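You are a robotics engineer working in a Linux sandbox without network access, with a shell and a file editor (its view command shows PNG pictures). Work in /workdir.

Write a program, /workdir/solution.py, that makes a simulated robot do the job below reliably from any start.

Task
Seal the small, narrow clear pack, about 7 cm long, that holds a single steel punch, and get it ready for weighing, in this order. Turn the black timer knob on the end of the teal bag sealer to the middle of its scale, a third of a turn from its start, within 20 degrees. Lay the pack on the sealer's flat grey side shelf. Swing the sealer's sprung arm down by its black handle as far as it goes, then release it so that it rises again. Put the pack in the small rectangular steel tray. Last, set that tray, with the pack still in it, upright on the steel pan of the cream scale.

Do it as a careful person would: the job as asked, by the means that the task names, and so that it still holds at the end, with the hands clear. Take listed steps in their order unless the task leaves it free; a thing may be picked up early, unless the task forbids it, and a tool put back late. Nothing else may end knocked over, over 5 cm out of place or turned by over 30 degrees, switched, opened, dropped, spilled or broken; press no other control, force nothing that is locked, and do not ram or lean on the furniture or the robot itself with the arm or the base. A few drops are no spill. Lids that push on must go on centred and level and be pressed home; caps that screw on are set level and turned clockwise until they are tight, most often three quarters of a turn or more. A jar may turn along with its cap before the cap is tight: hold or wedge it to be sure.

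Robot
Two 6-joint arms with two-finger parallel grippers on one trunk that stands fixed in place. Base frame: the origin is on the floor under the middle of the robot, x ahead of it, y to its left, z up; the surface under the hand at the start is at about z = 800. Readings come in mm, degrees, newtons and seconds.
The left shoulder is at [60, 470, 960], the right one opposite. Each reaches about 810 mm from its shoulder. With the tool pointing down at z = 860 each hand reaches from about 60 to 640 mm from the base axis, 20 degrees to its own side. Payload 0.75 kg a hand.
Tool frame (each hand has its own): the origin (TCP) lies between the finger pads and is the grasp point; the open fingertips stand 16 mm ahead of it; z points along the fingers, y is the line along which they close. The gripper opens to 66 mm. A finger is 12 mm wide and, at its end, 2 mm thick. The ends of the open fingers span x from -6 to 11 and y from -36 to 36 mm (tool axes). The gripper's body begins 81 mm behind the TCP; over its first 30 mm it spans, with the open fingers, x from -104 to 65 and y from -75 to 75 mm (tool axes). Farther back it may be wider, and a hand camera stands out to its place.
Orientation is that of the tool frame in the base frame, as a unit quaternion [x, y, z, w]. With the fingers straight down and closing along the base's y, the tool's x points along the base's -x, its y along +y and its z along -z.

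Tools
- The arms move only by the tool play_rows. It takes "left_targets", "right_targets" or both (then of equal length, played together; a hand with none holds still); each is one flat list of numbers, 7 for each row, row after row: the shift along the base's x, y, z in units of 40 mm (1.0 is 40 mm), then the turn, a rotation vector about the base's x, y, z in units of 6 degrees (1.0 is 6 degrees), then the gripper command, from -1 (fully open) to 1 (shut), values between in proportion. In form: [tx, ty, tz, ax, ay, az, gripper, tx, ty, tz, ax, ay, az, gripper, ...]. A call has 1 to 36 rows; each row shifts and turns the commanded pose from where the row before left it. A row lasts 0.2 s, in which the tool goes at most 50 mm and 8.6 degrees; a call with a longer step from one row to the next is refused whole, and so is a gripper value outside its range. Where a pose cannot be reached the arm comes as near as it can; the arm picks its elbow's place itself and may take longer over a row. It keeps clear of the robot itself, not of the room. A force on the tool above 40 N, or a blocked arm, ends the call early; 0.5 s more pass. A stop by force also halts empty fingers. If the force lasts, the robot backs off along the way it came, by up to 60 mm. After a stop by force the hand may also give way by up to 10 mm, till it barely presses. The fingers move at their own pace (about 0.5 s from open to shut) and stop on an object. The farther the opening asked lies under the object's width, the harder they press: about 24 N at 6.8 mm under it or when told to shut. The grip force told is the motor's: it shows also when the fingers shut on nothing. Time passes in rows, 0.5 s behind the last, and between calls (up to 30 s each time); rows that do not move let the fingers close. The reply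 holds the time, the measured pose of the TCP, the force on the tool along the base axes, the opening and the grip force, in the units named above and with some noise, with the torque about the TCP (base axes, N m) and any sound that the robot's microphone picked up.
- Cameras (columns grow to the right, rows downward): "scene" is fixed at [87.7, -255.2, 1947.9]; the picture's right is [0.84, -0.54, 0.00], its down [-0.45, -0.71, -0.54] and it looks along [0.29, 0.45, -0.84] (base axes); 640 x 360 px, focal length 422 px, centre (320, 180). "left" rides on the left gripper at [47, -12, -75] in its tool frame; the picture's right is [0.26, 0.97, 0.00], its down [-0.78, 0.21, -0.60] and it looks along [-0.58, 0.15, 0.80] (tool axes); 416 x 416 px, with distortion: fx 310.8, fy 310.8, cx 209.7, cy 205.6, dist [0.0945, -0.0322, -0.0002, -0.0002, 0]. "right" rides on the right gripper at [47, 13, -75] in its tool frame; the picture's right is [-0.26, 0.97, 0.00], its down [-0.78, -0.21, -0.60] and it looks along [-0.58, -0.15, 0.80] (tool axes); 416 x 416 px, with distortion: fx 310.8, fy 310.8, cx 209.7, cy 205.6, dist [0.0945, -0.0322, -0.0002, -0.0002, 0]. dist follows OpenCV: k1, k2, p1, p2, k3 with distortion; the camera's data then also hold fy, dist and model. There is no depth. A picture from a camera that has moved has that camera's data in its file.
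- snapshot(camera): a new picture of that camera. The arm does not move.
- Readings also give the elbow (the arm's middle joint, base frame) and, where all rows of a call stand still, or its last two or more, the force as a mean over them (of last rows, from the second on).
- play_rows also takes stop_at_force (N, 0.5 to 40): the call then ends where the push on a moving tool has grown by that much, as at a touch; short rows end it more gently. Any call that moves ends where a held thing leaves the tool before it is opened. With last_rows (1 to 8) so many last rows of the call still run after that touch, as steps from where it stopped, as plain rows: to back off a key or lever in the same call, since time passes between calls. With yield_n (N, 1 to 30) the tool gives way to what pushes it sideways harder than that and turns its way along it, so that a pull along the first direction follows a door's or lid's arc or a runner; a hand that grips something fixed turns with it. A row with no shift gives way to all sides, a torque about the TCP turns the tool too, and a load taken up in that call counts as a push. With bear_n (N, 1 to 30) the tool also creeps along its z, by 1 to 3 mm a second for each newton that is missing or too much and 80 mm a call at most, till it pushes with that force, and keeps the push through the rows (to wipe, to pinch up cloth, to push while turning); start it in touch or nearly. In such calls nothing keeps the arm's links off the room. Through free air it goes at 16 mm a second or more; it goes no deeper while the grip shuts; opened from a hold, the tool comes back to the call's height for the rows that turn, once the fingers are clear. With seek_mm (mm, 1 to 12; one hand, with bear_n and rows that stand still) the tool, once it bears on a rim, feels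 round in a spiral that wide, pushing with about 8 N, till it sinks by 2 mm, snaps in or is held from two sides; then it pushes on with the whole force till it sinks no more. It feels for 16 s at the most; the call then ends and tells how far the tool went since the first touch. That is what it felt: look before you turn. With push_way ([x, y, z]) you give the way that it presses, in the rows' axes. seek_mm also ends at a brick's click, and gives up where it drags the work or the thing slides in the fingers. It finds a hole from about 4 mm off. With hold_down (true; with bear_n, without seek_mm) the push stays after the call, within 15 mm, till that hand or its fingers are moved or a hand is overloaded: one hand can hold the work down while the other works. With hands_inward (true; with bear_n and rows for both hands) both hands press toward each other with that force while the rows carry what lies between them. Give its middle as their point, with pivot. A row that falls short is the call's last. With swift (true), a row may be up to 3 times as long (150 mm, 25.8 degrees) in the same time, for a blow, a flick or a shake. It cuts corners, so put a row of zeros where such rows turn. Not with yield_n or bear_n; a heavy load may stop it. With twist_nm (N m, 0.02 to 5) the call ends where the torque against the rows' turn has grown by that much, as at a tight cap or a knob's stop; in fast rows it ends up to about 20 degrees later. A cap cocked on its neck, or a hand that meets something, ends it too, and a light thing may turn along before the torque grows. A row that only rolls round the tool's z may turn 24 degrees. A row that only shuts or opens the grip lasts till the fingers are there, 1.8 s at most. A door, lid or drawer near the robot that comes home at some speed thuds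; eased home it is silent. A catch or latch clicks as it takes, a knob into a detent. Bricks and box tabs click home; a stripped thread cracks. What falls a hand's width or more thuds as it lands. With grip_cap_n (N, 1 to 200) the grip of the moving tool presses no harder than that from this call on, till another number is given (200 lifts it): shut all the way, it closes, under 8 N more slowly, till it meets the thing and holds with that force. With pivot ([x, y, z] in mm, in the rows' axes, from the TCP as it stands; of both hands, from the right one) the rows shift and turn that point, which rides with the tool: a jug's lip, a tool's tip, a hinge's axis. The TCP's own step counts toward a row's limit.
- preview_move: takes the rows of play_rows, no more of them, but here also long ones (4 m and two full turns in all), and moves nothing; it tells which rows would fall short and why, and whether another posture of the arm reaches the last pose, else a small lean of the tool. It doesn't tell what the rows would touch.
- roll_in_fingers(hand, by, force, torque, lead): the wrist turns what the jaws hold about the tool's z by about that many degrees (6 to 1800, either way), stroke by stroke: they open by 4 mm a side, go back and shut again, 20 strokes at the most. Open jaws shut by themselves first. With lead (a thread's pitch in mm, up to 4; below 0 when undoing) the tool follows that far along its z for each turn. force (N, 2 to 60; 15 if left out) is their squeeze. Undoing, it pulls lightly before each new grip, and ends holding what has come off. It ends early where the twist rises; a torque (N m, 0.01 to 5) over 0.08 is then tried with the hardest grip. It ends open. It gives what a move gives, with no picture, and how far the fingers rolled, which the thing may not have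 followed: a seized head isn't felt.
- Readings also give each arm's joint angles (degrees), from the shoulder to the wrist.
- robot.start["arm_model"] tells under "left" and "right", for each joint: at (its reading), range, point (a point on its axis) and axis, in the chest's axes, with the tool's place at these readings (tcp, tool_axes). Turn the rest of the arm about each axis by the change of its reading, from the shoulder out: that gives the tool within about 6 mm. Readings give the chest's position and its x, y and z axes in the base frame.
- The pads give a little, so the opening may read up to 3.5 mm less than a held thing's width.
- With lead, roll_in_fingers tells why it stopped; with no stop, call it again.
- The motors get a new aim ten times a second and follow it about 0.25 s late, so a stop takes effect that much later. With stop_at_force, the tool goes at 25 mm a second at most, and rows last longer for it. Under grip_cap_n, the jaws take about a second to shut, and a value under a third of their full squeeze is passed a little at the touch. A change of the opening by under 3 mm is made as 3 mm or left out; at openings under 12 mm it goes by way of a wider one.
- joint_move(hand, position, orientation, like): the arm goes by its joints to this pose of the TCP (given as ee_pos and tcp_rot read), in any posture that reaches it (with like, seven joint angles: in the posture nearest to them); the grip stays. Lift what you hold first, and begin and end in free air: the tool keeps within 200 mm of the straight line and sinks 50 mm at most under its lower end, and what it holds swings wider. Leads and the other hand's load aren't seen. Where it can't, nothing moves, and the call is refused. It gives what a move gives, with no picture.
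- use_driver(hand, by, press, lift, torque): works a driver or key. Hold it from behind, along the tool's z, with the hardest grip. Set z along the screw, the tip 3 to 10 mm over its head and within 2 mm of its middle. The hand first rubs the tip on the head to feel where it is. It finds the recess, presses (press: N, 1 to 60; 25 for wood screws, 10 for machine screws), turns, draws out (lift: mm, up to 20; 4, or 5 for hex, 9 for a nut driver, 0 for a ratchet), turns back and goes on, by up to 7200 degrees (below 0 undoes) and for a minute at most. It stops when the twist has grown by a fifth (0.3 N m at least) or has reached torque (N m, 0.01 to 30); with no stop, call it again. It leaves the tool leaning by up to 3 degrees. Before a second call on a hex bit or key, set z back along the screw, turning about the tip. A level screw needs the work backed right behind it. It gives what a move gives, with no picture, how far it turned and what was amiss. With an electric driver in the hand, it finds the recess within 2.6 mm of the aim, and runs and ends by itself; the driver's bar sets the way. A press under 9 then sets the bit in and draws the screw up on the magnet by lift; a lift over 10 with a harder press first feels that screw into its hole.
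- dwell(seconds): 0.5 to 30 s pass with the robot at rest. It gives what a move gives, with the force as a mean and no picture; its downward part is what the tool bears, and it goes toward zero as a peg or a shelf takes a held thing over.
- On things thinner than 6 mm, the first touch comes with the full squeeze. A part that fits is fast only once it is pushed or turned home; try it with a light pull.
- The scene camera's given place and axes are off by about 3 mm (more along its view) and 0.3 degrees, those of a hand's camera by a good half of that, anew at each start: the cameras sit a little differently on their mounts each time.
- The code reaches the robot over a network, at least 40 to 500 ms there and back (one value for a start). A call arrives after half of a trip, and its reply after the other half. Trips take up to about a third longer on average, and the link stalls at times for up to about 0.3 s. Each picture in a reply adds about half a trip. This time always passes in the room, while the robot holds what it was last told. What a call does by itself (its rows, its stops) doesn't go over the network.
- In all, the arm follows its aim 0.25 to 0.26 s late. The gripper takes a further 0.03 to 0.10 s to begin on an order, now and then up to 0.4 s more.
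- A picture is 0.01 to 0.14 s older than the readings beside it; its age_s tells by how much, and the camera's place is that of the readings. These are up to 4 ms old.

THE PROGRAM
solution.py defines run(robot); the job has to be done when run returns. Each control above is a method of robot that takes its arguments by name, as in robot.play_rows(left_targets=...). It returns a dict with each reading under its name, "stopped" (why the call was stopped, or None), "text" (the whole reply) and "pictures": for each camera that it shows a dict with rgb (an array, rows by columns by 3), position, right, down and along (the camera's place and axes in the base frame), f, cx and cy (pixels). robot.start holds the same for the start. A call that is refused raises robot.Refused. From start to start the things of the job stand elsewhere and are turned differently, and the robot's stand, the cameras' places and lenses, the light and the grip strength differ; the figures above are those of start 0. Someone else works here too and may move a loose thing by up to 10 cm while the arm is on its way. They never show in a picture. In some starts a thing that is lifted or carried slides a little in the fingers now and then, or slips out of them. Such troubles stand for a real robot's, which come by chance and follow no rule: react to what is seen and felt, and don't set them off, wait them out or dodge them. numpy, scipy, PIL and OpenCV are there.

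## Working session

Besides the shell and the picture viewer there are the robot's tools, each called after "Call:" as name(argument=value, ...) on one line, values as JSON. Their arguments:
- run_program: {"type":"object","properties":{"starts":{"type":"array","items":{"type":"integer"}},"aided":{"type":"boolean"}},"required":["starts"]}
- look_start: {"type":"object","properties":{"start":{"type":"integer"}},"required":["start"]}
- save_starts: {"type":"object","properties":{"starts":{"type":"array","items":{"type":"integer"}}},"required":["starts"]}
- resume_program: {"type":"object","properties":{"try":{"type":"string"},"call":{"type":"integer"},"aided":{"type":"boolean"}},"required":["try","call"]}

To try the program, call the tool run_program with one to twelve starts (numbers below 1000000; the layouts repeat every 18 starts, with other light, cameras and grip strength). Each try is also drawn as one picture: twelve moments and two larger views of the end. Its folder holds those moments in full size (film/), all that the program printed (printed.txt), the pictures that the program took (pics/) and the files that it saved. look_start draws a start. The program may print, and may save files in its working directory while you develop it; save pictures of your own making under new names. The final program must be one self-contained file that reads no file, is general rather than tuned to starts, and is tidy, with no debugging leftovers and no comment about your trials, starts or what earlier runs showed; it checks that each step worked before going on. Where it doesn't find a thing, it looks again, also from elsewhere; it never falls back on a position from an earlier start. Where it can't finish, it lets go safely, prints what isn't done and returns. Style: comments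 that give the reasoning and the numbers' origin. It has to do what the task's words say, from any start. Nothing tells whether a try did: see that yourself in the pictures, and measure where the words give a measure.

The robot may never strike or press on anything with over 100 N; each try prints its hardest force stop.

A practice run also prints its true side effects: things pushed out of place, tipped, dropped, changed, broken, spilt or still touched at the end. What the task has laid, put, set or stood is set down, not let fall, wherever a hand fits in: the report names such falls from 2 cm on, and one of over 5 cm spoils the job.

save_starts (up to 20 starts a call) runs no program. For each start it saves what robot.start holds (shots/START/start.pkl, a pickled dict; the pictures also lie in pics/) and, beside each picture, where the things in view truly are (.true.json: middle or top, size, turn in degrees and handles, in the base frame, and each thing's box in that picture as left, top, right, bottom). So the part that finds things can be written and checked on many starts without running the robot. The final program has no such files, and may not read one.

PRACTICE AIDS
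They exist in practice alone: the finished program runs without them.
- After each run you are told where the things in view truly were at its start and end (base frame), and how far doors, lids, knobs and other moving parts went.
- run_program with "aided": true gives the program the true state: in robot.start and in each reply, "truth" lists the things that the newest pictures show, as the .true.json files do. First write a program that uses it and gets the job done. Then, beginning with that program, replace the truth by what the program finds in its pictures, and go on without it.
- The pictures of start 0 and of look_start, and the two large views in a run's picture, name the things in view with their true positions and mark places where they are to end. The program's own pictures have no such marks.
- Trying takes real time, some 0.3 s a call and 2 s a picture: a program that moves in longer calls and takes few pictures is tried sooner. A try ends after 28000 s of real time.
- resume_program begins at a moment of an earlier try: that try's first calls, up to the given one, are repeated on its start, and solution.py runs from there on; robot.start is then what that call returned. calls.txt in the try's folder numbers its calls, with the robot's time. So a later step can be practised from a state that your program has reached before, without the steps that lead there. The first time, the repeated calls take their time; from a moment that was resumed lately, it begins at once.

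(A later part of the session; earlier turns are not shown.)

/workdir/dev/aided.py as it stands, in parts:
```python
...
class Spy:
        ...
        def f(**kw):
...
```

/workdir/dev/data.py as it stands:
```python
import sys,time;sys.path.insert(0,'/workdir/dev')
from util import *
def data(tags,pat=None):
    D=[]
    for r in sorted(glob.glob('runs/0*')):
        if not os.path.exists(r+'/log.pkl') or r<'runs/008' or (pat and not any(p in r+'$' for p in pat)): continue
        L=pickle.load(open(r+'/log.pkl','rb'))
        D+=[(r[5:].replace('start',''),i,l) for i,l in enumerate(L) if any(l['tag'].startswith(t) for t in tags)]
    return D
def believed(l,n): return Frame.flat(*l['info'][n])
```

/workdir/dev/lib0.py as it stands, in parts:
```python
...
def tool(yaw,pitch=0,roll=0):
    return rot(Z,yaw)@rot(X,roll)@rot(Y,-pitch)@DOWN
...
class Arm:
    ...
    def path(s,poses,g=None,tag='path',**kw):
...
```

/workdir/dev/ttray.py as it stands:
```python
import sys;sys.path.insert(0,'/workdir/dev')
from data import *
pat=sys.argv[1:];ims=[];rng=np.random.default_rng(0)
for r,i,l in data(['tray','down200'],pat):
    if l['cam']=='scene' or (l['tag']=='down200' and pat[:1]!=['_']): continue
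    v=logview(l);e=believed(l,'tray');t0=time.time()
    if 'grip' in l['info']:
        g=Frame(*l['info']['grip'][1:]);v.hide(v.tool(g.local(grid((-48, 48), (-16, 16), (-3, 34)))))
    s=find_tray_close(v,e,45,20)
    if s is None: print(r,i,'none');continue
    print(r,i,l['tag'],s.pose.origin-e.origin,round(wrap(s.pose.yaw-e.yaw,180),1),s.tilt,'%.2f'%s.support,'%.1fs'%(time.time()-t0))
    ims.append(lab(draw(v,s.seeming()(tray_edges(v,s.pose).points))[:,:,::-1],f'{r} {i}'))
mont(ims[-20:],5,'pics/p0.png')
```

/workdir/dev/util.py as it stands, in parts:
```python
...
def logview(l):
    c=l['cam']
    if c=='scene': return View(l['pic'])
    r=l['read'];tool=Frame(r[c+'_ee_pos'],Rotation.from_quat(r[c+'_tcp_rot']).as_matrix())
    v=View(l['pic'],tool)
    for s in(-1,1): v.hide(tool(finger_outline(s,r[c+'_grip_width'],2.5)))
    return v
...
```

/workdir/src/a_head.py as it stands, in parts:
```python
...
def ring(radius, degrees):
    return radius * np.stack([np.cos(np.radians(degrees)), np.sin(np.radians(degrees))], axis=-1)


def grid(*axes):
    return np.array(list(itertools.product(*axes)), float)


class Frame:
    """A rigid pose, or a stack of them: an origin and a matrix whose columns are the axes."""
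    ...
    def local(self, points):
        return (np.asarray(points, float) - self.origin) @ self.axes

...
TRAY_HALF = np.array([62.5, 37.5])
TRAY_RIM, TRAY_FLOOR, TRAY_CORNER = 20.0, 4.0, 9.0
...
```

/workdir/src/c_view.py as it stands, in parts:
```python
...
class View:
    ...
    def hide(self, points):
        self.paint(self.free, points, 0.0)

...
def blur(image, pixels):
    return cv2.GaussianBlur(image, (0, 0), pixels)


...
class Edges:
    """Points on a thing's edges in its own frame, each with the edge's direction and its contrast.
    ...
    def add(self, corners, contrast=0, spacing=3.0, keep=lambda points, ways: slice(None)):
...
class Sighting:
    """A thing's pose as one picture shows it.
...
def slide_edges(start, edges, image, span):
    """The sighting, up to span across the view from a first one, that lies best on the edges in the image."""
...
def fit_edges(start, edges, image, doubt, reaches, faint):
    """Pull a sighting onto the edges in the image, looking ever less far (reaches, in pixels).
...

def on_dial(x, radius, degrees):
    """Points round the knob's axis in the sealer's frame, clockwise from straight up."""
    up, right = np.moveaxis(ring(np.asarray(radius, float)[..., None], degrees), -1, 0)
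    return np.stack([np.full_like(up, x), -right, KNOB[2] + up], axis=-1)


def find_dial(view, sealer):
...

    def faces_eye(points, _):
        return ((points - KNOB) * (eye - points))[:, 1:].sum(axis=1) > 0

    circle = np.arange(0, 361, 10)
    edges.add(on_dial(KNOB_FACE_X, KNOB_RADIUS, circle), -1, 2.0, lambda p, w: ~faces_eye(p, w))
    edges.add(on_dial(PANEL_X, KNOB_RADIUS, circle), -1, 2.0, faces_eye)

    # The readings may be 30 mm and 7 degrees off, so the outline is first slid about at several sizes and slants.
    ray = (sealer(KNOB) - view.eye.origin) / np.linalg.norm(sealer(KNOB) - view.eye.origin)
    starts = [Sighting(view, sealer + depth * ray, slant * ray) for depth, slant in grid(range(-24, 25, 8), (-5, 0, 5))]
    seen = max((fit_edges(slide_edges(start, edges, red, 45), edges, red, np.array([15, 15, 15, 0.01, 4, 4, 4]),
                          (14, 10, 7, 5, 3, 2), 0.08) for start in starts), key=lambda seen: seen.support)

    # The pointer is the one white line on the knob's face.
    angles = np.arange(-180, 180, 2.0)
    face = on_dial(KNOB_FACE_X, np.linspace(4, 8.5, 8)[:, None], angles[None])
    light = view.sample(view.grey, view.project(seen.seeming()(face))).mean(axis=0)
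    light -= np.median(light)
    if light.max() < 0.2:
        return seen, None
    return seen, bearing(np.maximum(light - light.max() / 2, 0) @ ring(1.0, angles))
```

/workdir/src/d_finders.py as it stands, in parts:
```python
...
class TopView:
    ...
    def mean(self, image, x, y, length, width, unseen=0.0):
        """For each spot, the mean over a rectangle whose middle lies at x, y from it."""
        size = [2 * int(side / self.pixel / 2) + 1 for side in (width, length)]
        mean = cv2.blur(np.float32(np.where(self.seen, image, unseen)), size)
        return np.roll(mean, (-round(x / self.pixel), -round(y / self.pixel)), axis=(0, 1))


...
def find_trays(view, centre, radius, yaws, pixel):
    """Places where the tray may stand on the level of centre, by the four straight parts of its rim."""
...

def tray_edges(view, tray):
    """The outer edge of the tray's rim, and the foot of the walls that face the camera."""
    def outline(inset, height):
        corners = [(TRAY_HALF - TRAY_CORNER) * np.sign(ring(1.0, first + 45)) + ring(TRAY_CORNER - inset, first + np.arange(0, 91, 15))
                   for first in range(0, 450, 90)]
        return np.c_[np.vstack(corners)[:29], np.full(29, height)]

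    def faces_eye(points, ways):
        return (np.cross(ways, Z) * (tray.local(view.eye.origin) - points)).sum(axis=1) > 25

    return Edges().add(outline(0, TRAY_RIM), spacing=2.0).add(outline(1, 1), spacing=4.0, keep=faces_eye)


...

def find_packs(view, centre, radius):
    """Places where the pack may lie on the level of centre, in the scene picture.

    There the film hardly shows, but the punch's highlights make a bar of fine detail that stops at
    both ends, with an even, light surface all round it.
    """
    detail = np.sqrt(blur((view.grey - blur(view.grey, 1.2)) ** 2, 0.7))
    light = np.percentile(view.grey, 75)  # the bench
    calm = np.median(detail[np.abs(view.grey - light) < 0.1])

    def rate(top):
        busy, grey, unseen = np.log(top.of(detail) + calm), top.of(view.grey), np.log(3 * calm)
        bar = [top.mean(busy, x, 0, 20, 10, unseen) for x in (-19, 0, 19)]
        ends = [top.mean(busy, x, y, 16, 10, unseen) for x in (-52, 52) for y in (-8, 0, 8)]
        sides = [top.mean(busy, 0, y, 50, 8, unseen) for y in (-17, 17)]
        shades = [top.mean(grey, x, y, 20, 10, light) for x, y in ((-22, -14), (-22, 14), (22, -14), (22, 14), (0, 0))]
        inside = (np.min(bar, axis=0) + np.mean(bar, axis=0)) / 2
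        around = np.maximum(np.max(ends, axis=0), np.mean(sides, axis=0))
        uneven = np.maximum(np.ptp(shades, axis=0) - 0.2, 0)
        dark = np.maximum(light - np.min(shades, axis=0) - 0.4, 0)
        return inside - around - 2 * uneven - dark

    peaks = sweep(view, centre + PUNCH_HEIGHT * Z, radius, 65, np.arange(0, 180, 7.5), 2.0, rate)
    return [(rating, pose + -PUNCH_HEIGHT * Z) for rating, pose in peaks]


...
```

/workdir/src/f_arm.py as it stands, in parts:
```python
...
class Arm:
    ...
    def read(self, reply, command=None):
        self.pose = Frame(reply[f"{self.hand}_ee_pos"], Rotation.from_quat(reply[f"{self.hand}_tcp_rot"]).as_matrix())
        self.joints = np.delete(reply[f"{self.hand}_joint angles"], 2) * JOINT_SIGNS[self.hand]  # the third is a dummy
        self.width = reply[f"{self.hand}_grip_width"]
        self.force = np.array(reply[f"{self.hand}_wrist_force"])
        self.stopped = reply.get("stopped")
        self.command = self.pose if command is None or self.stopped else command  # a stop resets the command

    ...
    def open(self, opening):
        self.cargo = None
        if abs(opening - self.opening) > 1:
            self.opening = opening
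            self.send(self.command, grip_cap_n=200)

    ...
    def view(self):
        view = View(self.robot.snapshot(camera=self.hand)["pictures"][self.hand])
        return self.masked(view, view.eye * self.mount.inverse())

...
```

View /workdir/pics/p0.png

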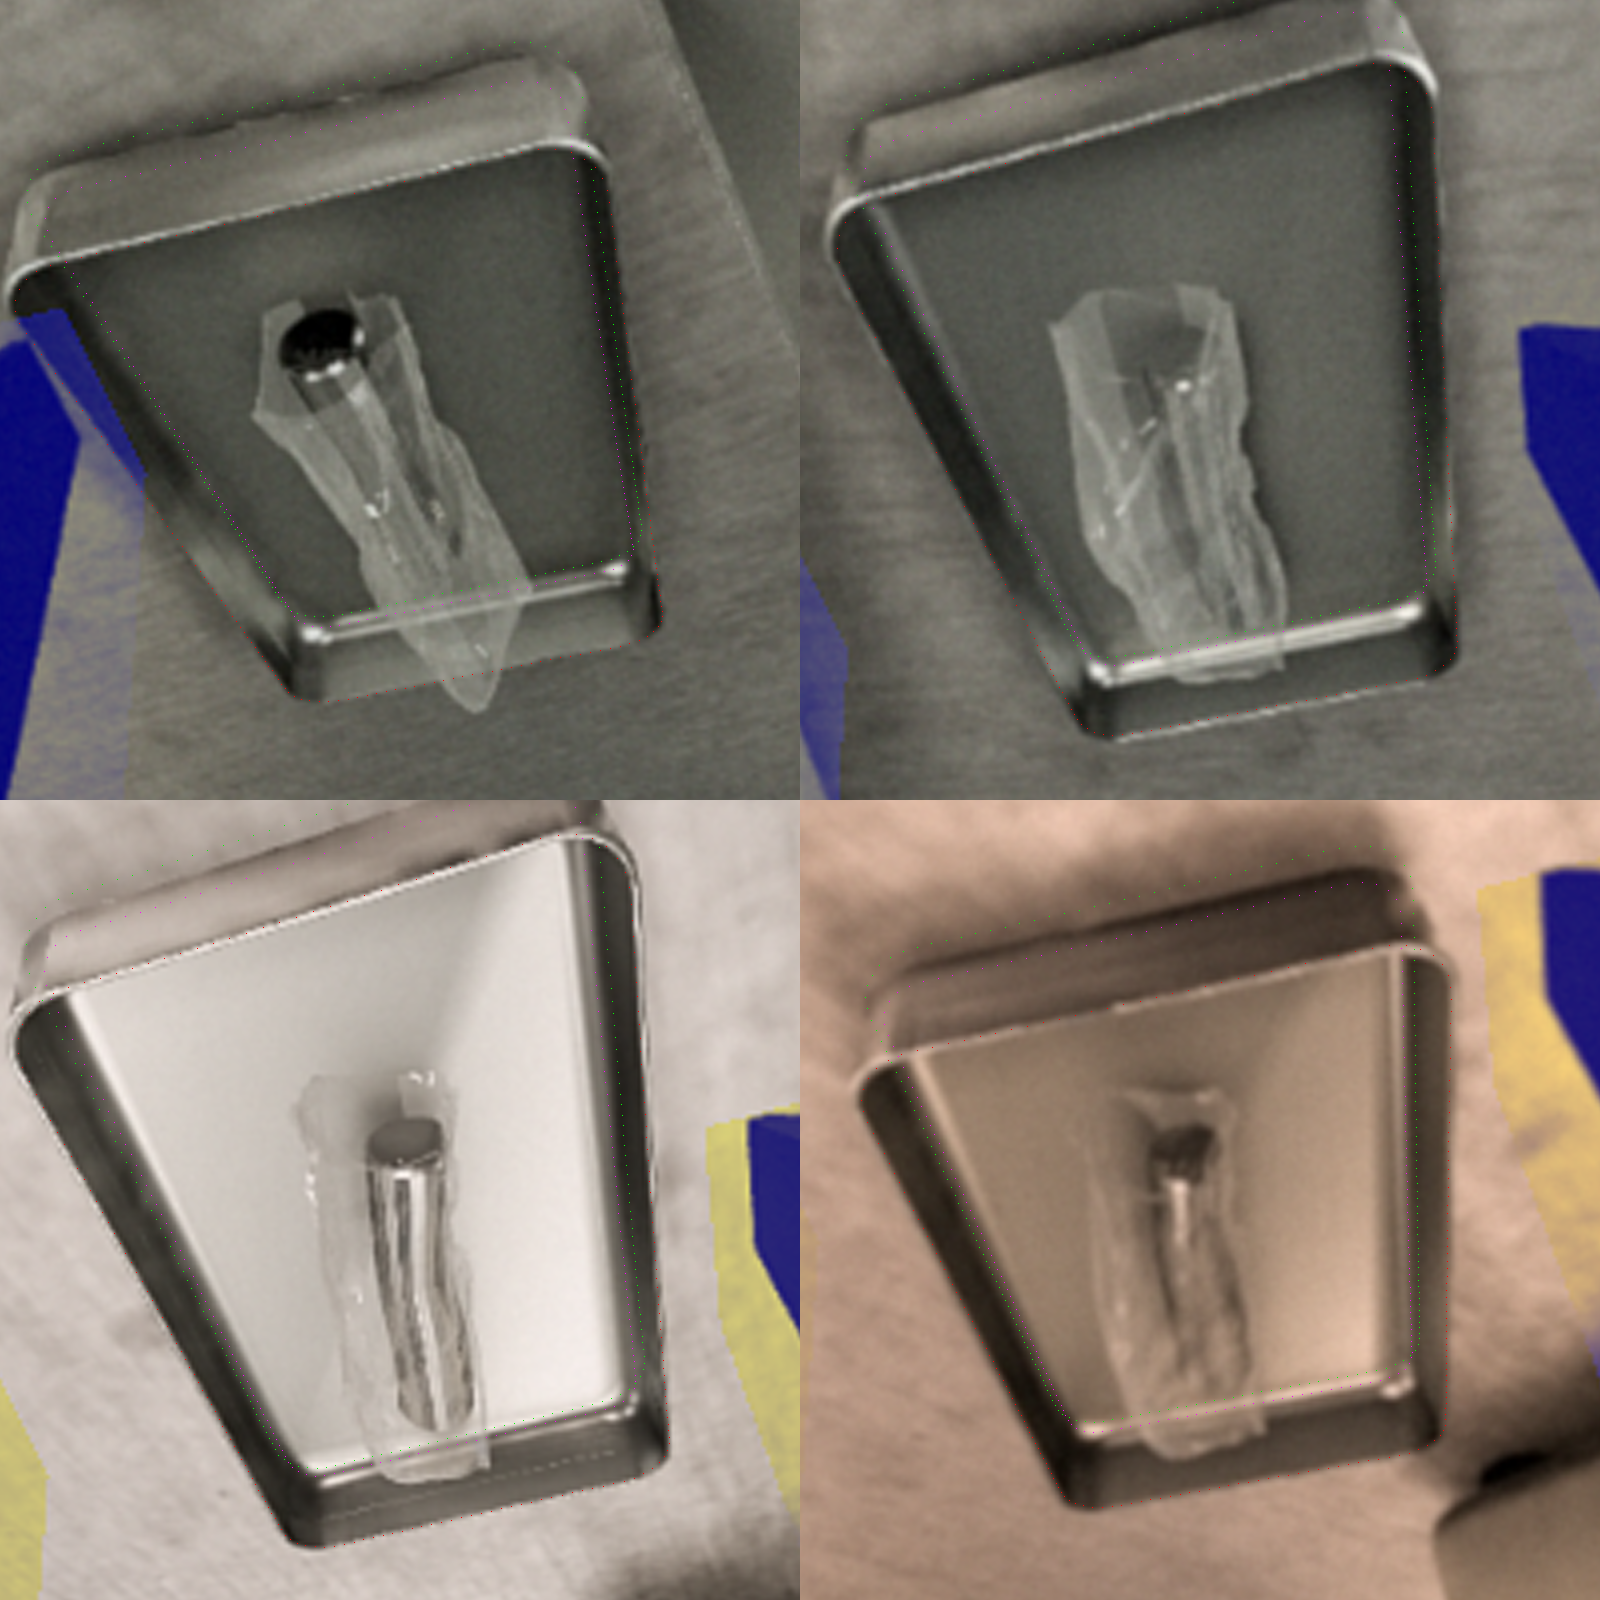

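```bash
cd /workdir && python3 - <<'EOF'
s=open('src/d_finders.py').read()
old=s[s.index("def tray_edges"):s.index("def find_packs(view")]
new='''def tray_outline(inset, height):
    corners = [(TRAY_HALF - TRAY_CORNER) * np.sign(ring(1.0, first + 45))
               + ring(TRAY_CORNER - inset, first + np.arange(0, 91, 15)) for first in range(0, 360, 90)]
    corners = np.vstack(corners + [corners[0][0]])
    return np.c_[corners, np.full(len(corners), height)]


# The rim, and the fold round the floor, which shows from inside and from outside.
TRAY_EDGES = Edges().add(tray_outline(0, TRAY_RIM), spacing=2.0).add(tray_outline(2.5, TRAY_FLOOR), spacing=3.0)


def find_tray_close(view, expected, radius, spread):
    """The best fit of the tray's edges to a hand's picture, up to radius and spread degrees from a pose."""
    yaws = expected.yaw + np.arange(-spread, spread + 1, 4)
    fold = TRAY_RIM - TRAY_FLOOR
    # The height may read wrong, and a rectangle that shows may be the rim or the fold.
    starts = [pose + lower * Z for rise, lower in grid((-10, 0, 10), (0, fold))
              for _, pose in find_trays(view, expected.origin + (rise - lower) * Z, radius, yaws, 1.5)[:3]]
    image = blur(view.grey, 0.8)
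    fits = [fit_edges(Sighting(view, pose), TRAY_EDGES, image, np.array([20, 20, 8, 10, 3, 3, 0.01]),
                      (12, 9, 6, 4, 3, 2), 0.05) for pose in starts]
    return max(fits, key=lambda seen: seen.support - ((seen.pose.origin[2] - expected.origin[2]) / 60) ** 2, default=None)


'''
s=s.replace(old,new)
open('src/d_finders.py','w').write(s)
s=open('dev/ttray.py').read()
s=s.replace("tray_edges(v,s.pose).points","TRAY_EDGES.points").replace("grid((-48, 48), (-16, 16), (-3, 34))","grid((-36, 36), (-12, 12), (3, 34))")
open('dev/ttray.py','w').write(s)
s=open('src/f_arm.py').read()
s=s.replace("grid((-48, 48), (-16, 16), (-3, 34))","grid((-36, 36), (-12, 12), (3, 34))")
open('src/f_arm.py','w').write(s)
EOF
python3 dev/ttray.py
```

```text
008_17 16 trayheld [  2.9 -12.2  -0.2] 0.9 [ 2.6  2.4 -0. ] 0.97 0.5s
008_17 18 tray [12.2 -5.1 -0.7] 0.9 [-0.8  4.3  0. ] 0.90 0.5s
008_17 21 tray [ 7.7 -7.3 -0.5] -0.1 [0.2 1.2 0. ] 0.89 0.5s
009_5 17 trayheld [-2.4  8.   6.1] -0.8 [ 2.7  2.7 -0. ] 0.93 0.5s
009_5 19 tray [3.  0.8 1.9] -2.3 [-1.1 -0.6  0. ] 0.93 0.5s
009_5 22 tray [17.1  7.   0.5] 0.1 [ 0.3 -0.1 -0. ] 0.87 0.5s
009_8 16 trayheld [0.4 2.2 3.1] -3.4 [ 4.   3.6 -0. ] 0.94 0.5s
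009_8 18 tray [ 2.6 -4.9  6.6] -4.4 [-1.6  1.3  0. ] 0.78 0.5s
009_8 21 tray [10.3 -1.1 -3.2] 0.4 [ 3.1  2.8 -0. ] 0.87 0.5s
010_11 17 trayheld [ 3.8 -6.6 -1.7] -0.6 [-1.   3.5  0. ] 0.96 0.5s
010_11 19 tray [ 0.5  4.8 -1.6] -0.2 [0.8 0.4 0. ] 0.94 0.5s
010_11 22 tray [-4.7  1.9  3.7] -0.8 [-0.4  1.1 -0. ] 0.90 0.5s
010_15 17 trayheld [-2.9 -0.2  1.9] 1.9 [ 3.3 -1.4  0. ] 0.92 0.5s
010_15 19 tray [-0.4 -1.2 -1.1] 0.9 [ 0.8 -0.9  0. ] 0.99 0.4s
010_15 22 tray [ 0.2 -0.5 -2.1] -0.2 [ 0.1 -0.4 -0. ] 0.97 0.4s
010_7 17 trayheld [ 13.2 -14.3   1.5] -4.1 [ 1.4  2.2 -0. ] 0.90 0.5s
010_7 19 tray [ 6.  -8.7 -2.9] -3.1 [-2.9 -2.4  0. ] 1.00 0.5s
010_7 22 tray [  3.6  -7.  -14. ] -1.1 [-2.2 -1.3 -0. ] 0.88 0.5s
```

View /workdir/pics/p0.png

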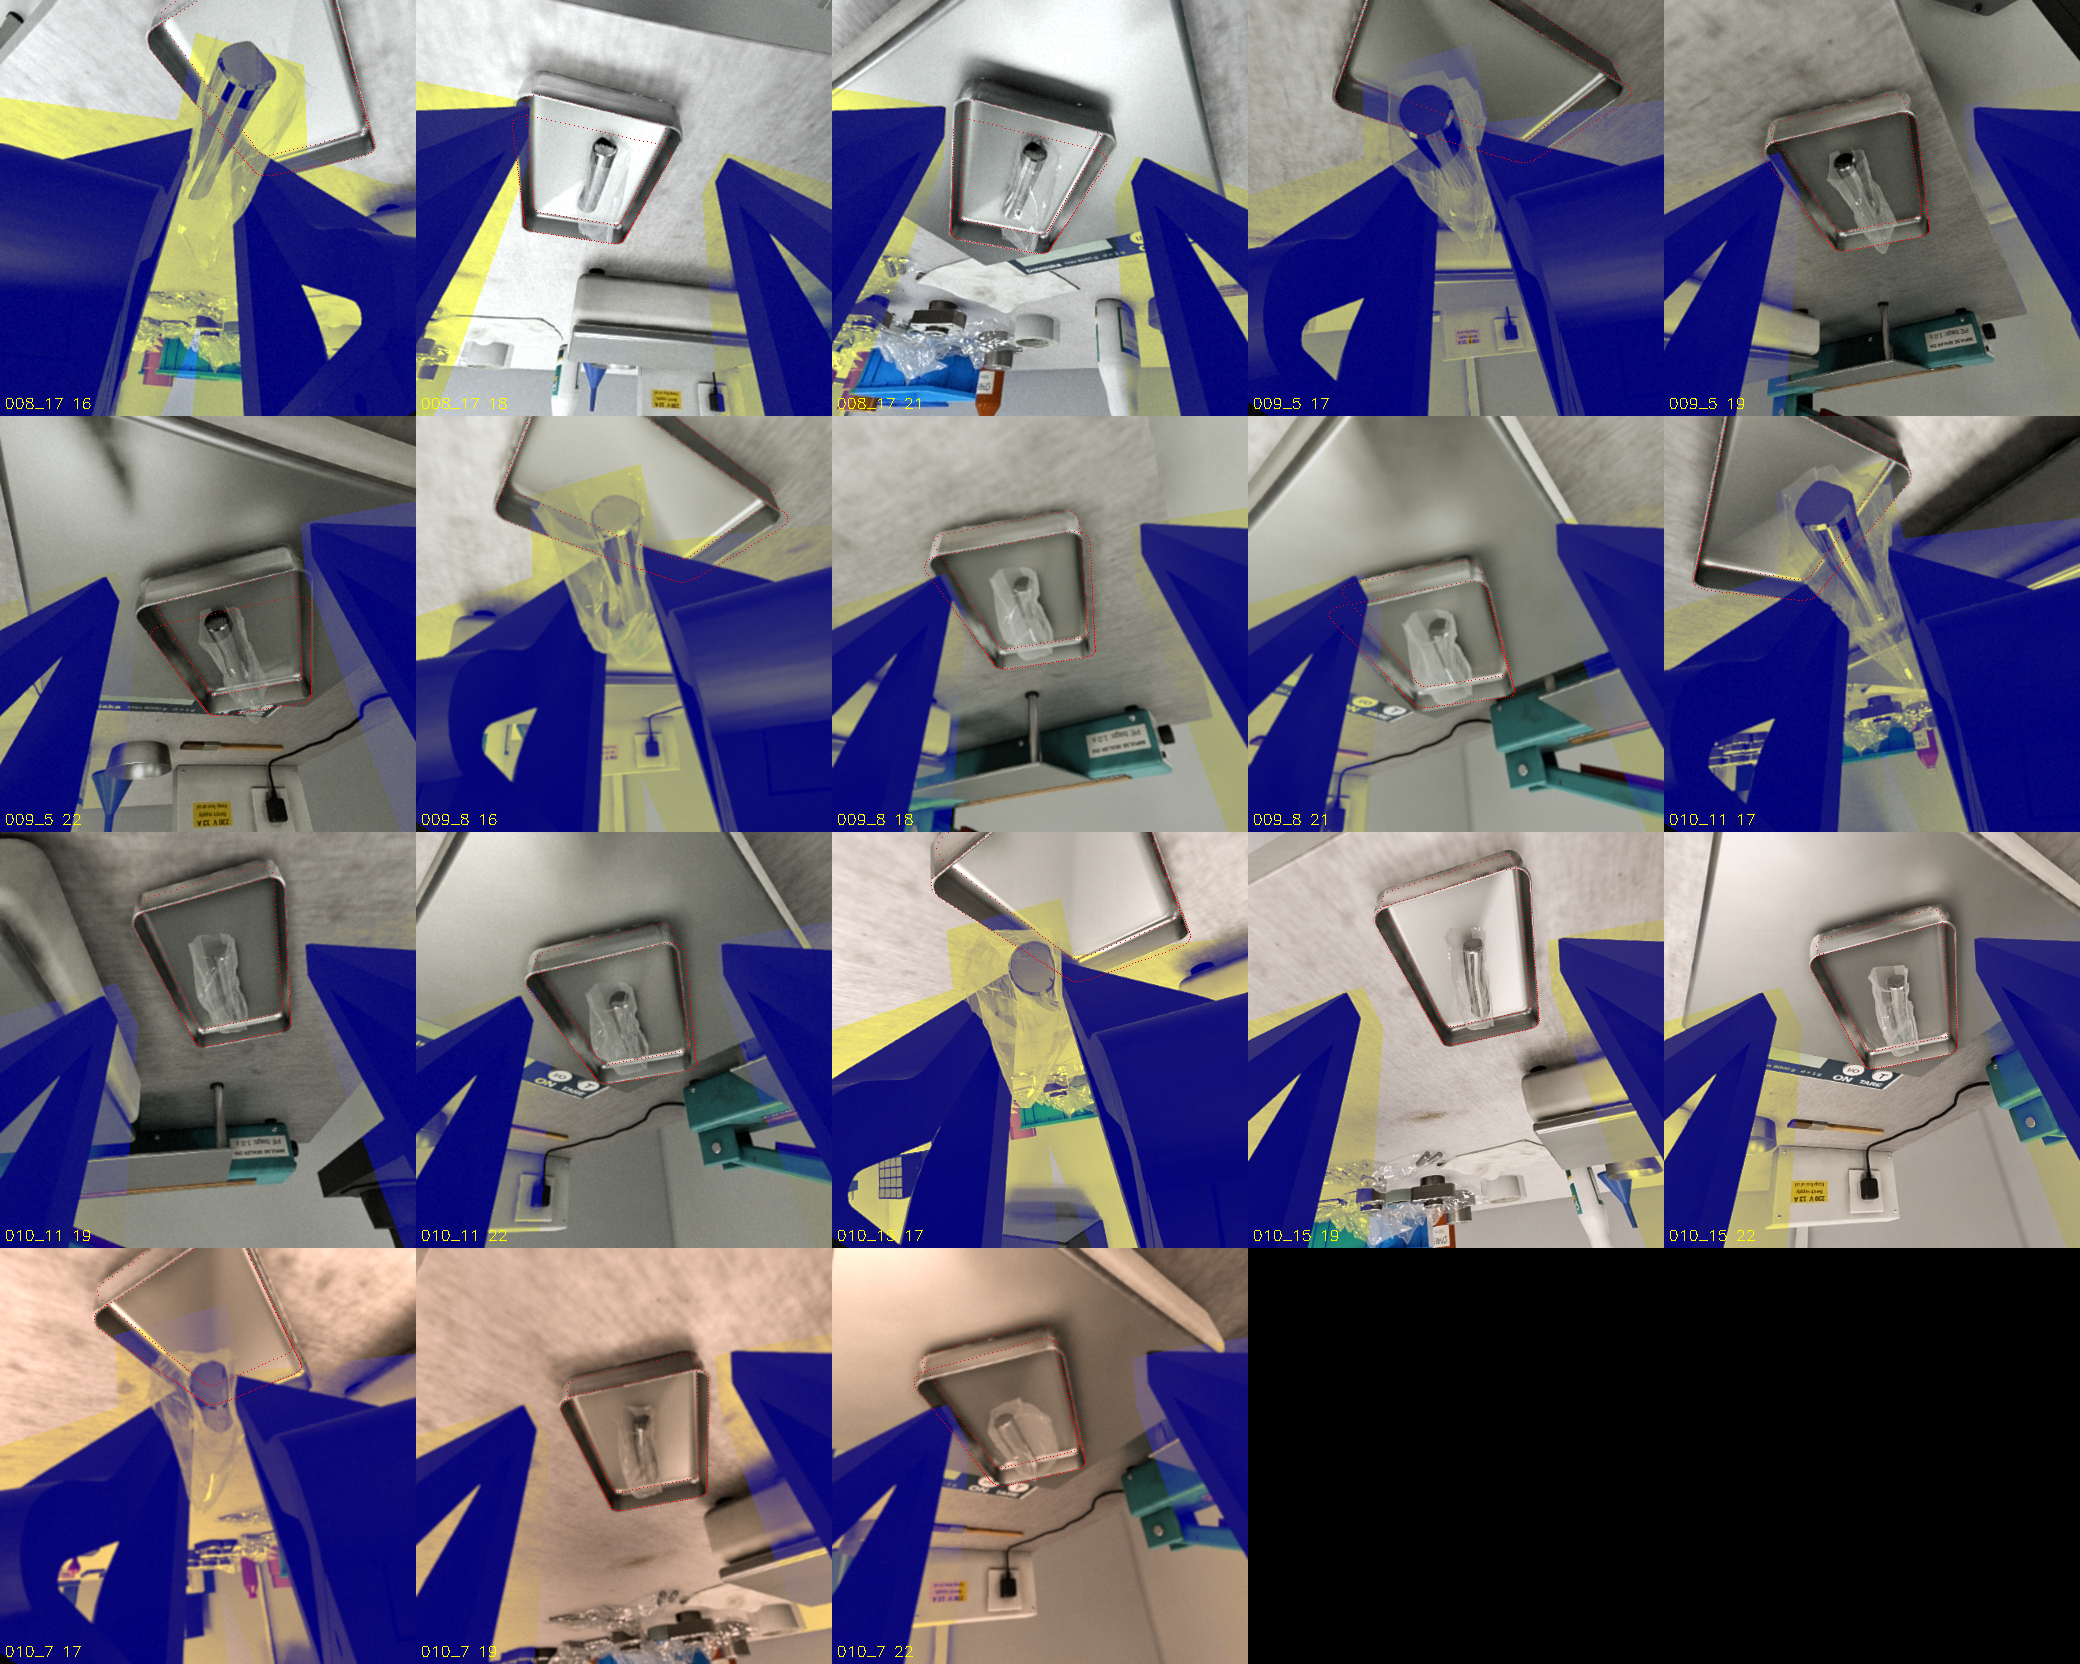

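```bash
cd /workdir && python3 - <<'EOF'
s=open('src/d_finders.py').read()
old=s[s.index("    fold = TRAY_RIM - TRAY_FLOOR"):s.index("def find_packs(view")]
new='''    image, doubt = blur(view.grey, 0.8), np.array([20, 20, 8, 10, 3, 3, 0.01])
    rough = [pose for _, pose in find_trays(view, expected.origin, radius, yaws, 1.5)[:2]]
    return max((fit_from_all_round(view, pose, TRAY_EDGES, image, doubt, 0.05, view.eye.axes[:, 0], 25) for pose in rough),
               key=lambda seen: seen.support, default=None)


'''
s=s.replace(old,new)
open('src/d_finders.py','w').write(s)
s=open('src/c_view.py').read()
old=s[s.index("    # The readings may be 30 mm and 7"):s.index("    # The pointer is the one white line")]
new='''    seen = fit_from_all_round(view, sealer, edges, red, np.array([15, 15, 15, 0.01, 4, 4, 4]), 0.08, view.eye.axes[:, 2], 45)

'''
s=s.replace(old,new)
s=s.replace('''def on_dial(''','''def fit_from_all_round(view, pose, edges, image, doubt, faint, axis, span):
    """The best of many fits. The readings may be 25 mm and 6 degrees off, too far for one fit to find its way."""
    ray = pose(edges.points).mean(axis=0) - view.eye.origin
    starts = [Sighting(view, pose + depth * ray / np.linalg.norm(ray), tilt * axis)
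              for depth, tilt in grid(range(-24, 25, 8), (-5, 0, 5))]
    return max((fit_edges(slide_edges(start, edges, image, span), edges, image, doubt, (12, 9, 6, 4, 3, 2), faint)
                for start in starts), key=lambda seen: seen.support)


def on_dial(''')
open('src/c_view.py','w').write(s)
EOF
python3 dev/ttray.py
```

```text
008_17 16 trayheld [  3.8 -13.2   1.5] 1.1 [ 3.9  3.2 -0.6] 0.97 1.7s
008_17 18 tray [ 1.  -3.1 -8. ] -0.6 [-1.6  0.3 -0. ] 0.96 1.7s
008_17 21 tray [-0.8  0.5 -4.9] -0.5 [-2.1 -0.9  0.4] 0.97 1.5s
009_5 17 trayheld [ 1.2 11.5  7.3] -3.6 [-0.7  5.1  0.7] 0.94 1.5s
009_5 19 tray [ 2.4  3.6 -3. ] -1.8 [-0.1 -1.4 -0.4] 0.96 1.3s
009_5 22 tray [ 4.6  0.6 -1.8] 0.6 [ 0.8 -1.6 -0.4] 0.97 1.6s
009_8 16 trayheld [3.8 5.  3.6] -5.7 [1.  5.8 0.6] 0.95 1.5s
009_8 18 tray [ 6.5  0.5 -5.2] -4.3 [ 0.7 -0.4 -0.4] 0.92 1.3s
009_8 21 tray [ 5.8 -6.7 -2.6] 0.6 [ 2.7  0.8 -0. ] 0.91 1.3s
010_11 17 trayheld [ 3.8 -6.7 -1.7] -0.6 [-1.   3.5  0. ] 0.96 1.6s
010_11 19 tray [-0.3  4.6 -2. ] 0.1 [ 1.   0.3 -0.4] 0.94 1.3s
010_11 22 tray [-0.1  4.4 -4. ] -0.1 [ 1.3  0.3 -0.4] 0.92 1.3s
010_15 17 trayheld [-1.8  1.9 -0.3] 1.5 [ 0.8 -1.3  0. ] 0.92 1.8s
010_15 19 tray [-0.4 -1.2 -1.1] 0.9 [ 0.8 -0.9  0. ] 0.99 1.3s
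010_15 22 tray [ 0.6 -1.1 -1.5] -0.6 [ 0.1 -0.2  0.4] 0.98 1.3s
010_7 17 trayheld [ 14.3 -16.6   1.4] -5.0 [2.3 3.5 0.7] 0.89 1.5s
010_7 19 tray [ 6.  -8.7 -3. ] -3.2 [-2.9 -2.4  0. ] 1.00 1.3s
010_7 22 tray [  3.5  -6.9 -14.1] -1.0 [-2.3 -1.3  0. ] 0.89 1.4s
```

View /workdir/pics/p0.png

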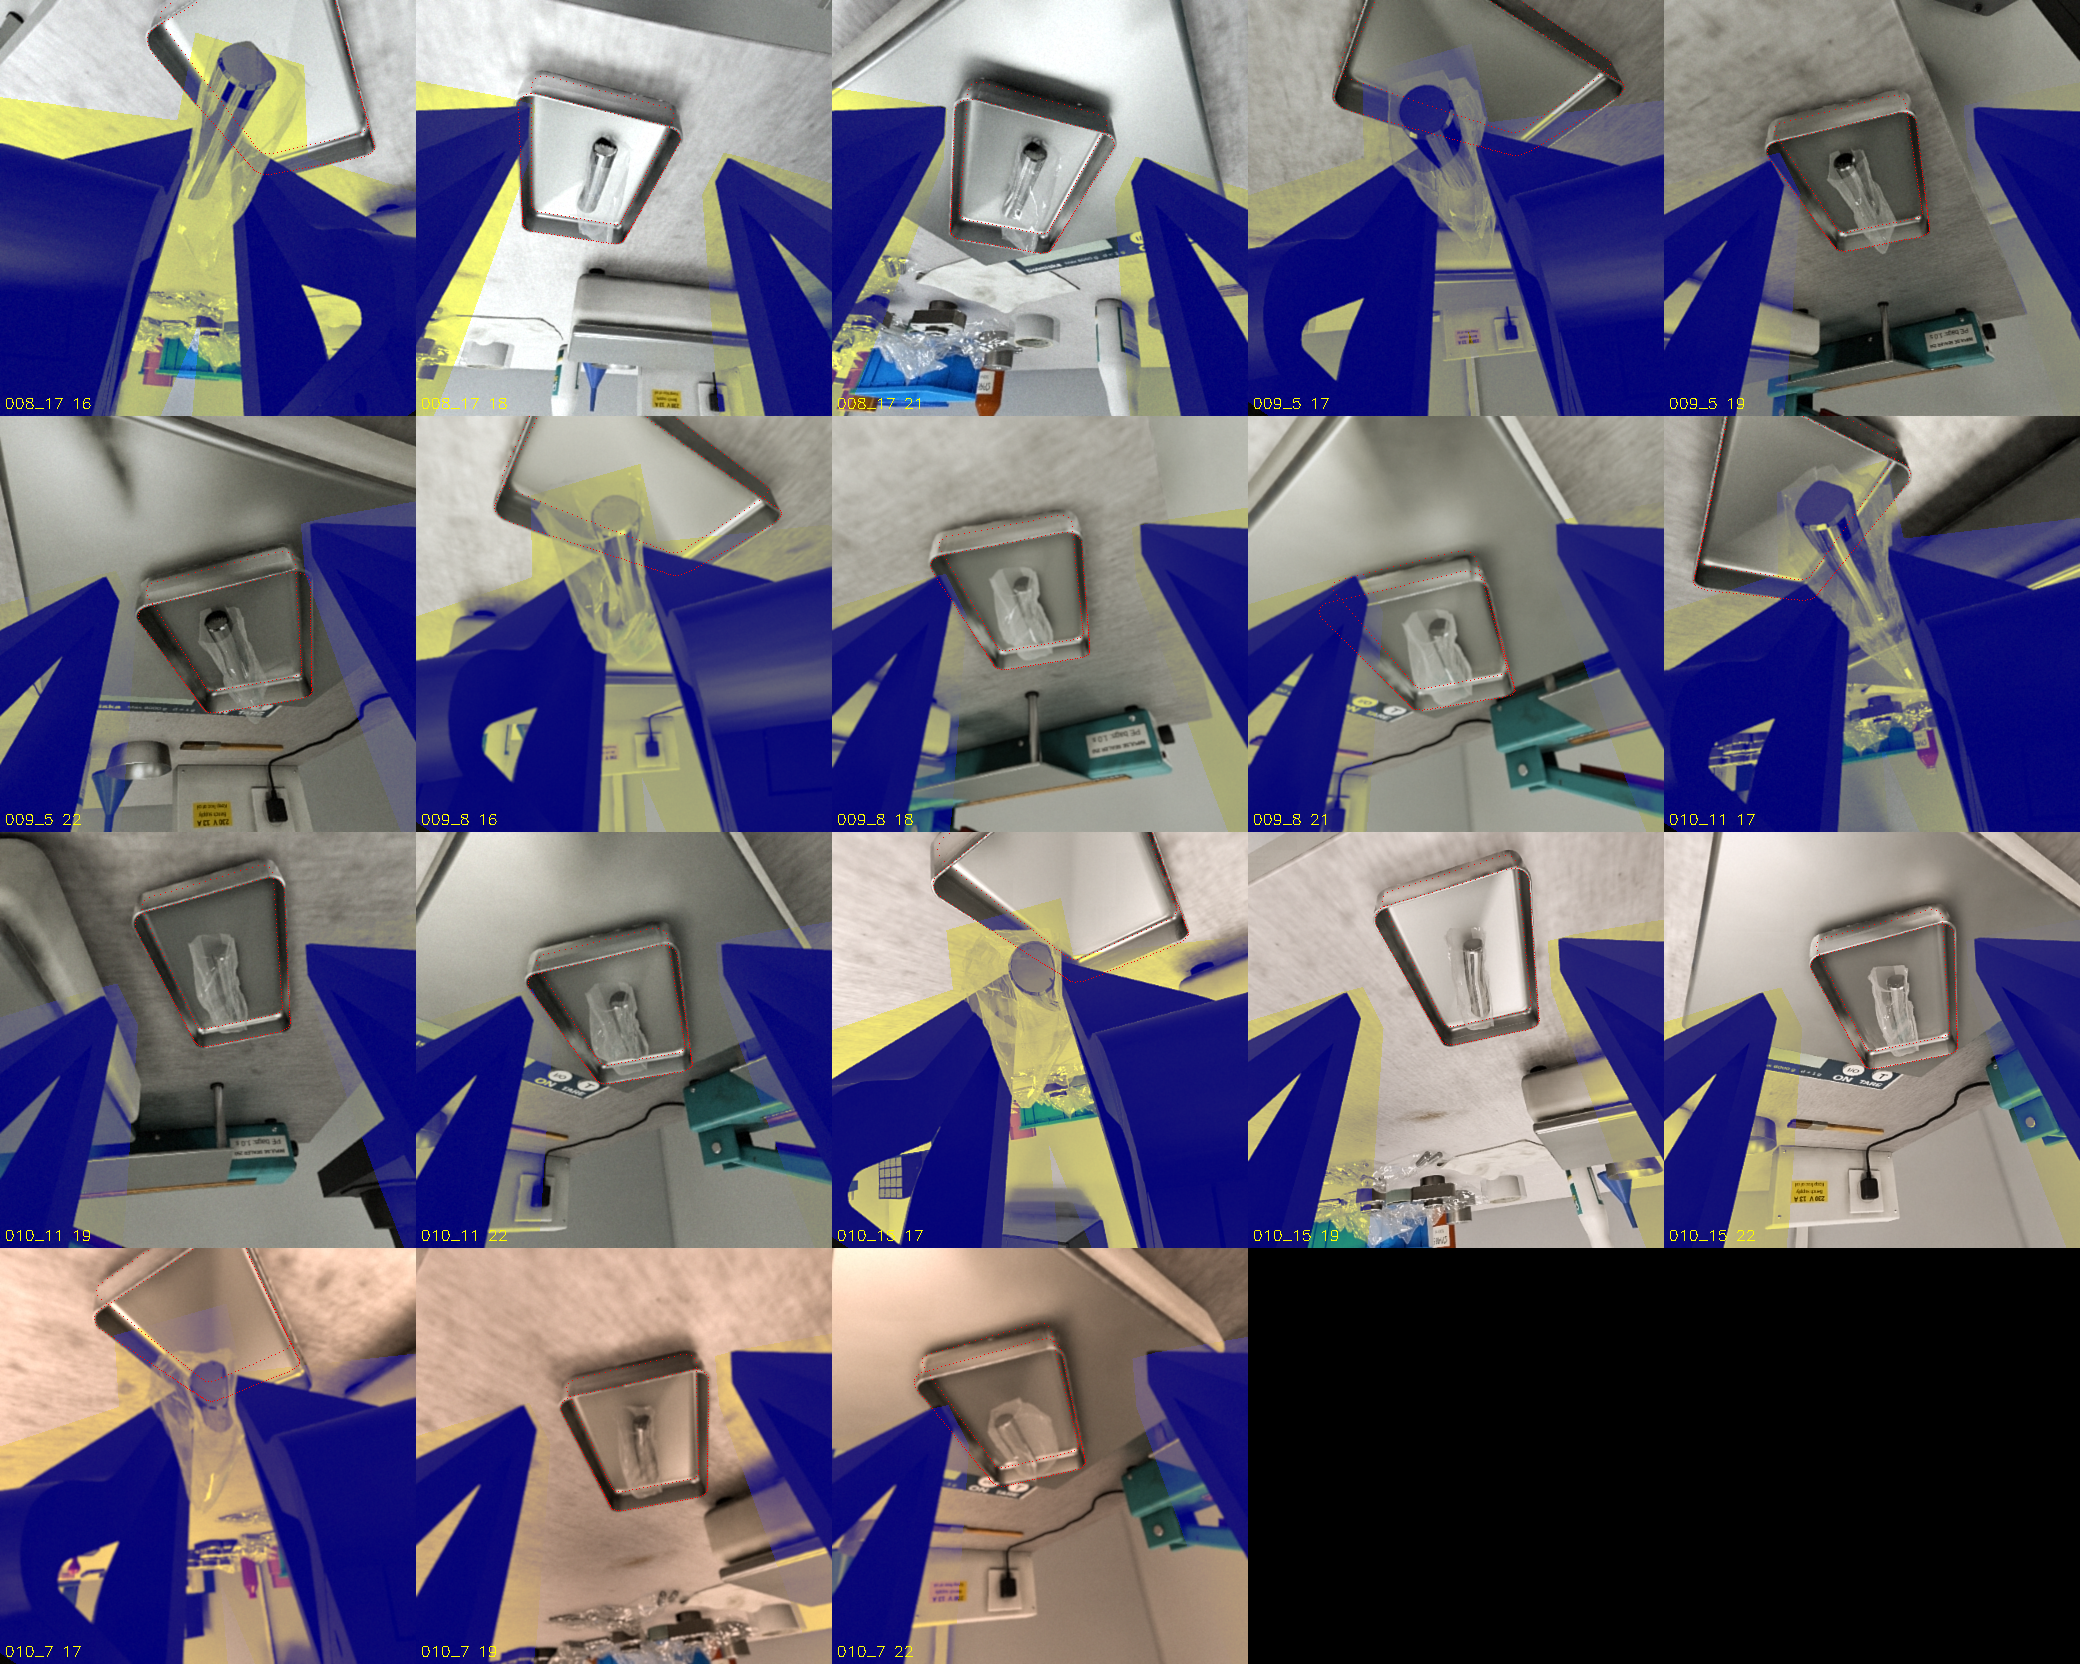

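```bash
cd /workdir && cat > dev/t.py <<'EOF'
import sys;sys.path.insert(0,'/workdir/dev')
from data import *
S=[]
for r,i,l in data(['tray']):
    if l['cam']=='scene' or (r,i)==('010_7',22): continue
    v=logview(l);e=believed(l,'tray')
    if 'grip' in l['info']:
        g=Frame(*l['info']['grip'][1:]);v.hide(v.tool(g.local(grid((-36, 36), (-12, 12), (3, 34)))))
    S.append((find_tray_close(v,e,45,20),e,blur(v.grey,.8),'grip' in l['info']))
H=np.array([s[3] for s in S])
for ri,fi,fh in grid((0,0.7,1.4),(2,3,4),(2.5,4,5.5)):
    E=Edges().add(tray_outline(ri, TRAY_RIM), spacing=2.0).add(tray_outline(fi, fh), spacing=3.0)
    F=[fit_edges(s,E,im,np.array([20, 20, 8, 10, 3, 3, 0.01]),(5,4,3,2),.05) for s,e,im,h in S]
    sup=np.array([f.support for f in F]);dz=np.array([f.pose.origin[2]-s[1].origin[2] for f,s in zip(F,S)]);ty=np.array([f.tilt@f.view.eye.axes[:,0] for f in F])
    print(ri,fi,fh,'%.3f %.3f dz %.1f %.1f tilt %.1f %.1f'%(sup[~H].mean(),sup[H].mean(),dz[~H].mean(),dz[H].mean(),ty[~H].mean(),ty[H].mean()))
EOF
python3 dev/t.py
```

```text
0.0 2.0 2.5 0.959 0.955 dz -4.1 -0.3 tilt -1.3 1.2
0.0 2.0 4.0 0.947 0.939 dz -3.6 1.2 tilt -1.2 2.8
0.0 2.0 5.5 0.940 0.945 dz -3.9 1.9 tilt -1.3 3.5
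0.0 3.0 2.5 0.929 0.901 dz -3.8 2.2 tilt -1.2 3.1
0.0 3.0 4.0 0.942 0.913 dz -3.3 3.0 tilt -1.0 4.1
0.0 3.0 5.5 0.930 0.855 dz -3.6 1.1 tilt -1.2 2.6
0.0 4.0 2.5 0.919 0.853 dz -3.6 0.8 tilt -1.3 1.9
0.0 4.0 4.0 0.908 0.884 dz -3.7 -0.2 tilt -1.2 1.4
0.0 4.0 5.5 0.906 0.892 dz -3.8 0.7 tilt -1.2 2.3
0.7 2.0 2.5 0.959 0.955 dz -1.8 0.2 tilt -1.2 0.4
0.7 2.0 4.0 0.948 0.968 dz -2.2 1.4 tilt -1.3 1.7
0.7 2.0 5.5 0.954 0.950 dz -2.3 2.0 tilt -1.3 2.4
0.7 3.0 2.5 0.944 0.952 dz -2.1 2.1 tilt -1.2 1.9
0.7 3.0 4.0 0.951 0.938 dz -1.4 3.1 tilt -1.0 3.0
0.7 3.0 5.5 0.935 0.940 dz -1.5 4.1 tilt -1.1 3.9
0.7 4.0 2.5 0.941 0.901 dz -1.6 3.6 tilt -1.1 2.8
0.7 4.0 4.0 0.930 0.864 dz -1.3 2.0 tilt -0.9 1.8
0.7 4.0 5.5 0.918 0.874 dz -1.6 2.0 tilt -1.0 2.2
1.4 2.0 2.5 0.956 0.925 dz -0.2 0.1 tilt -1.1 -0.7
1.4 2.0 4.0 0.946 0.917 dz 0.2 0.4 tilt -0.9 0.1
1.4 2.0 5.5 0.955 0.941 dz -0.6 2.5 tilt -1.2 0.9
1.4 3.0 2.5 0.952 0.952 dz 0.4 2.7 tilt -0.9 0.9
1.4 3.0 4.0 0.949 0.947 dz 0.5 3.3 tilt -0.9 2.1
1.4 3.0 5.5 0.949 0.932 dz 0.4 4.3 tilt -1.0 3.3
1.4 4.0 2.5 0.933 0.929 dz 0.3 4.6 tilt -1.0 2.5
1.4 4.0 4.0 0.951 0.914 dz 0.8 4.9 tilt -0.7 2.9
1.4 4.0 5.5 0.935 0.879 dz 0.9 4.5 tilt -0.7 3.2
```

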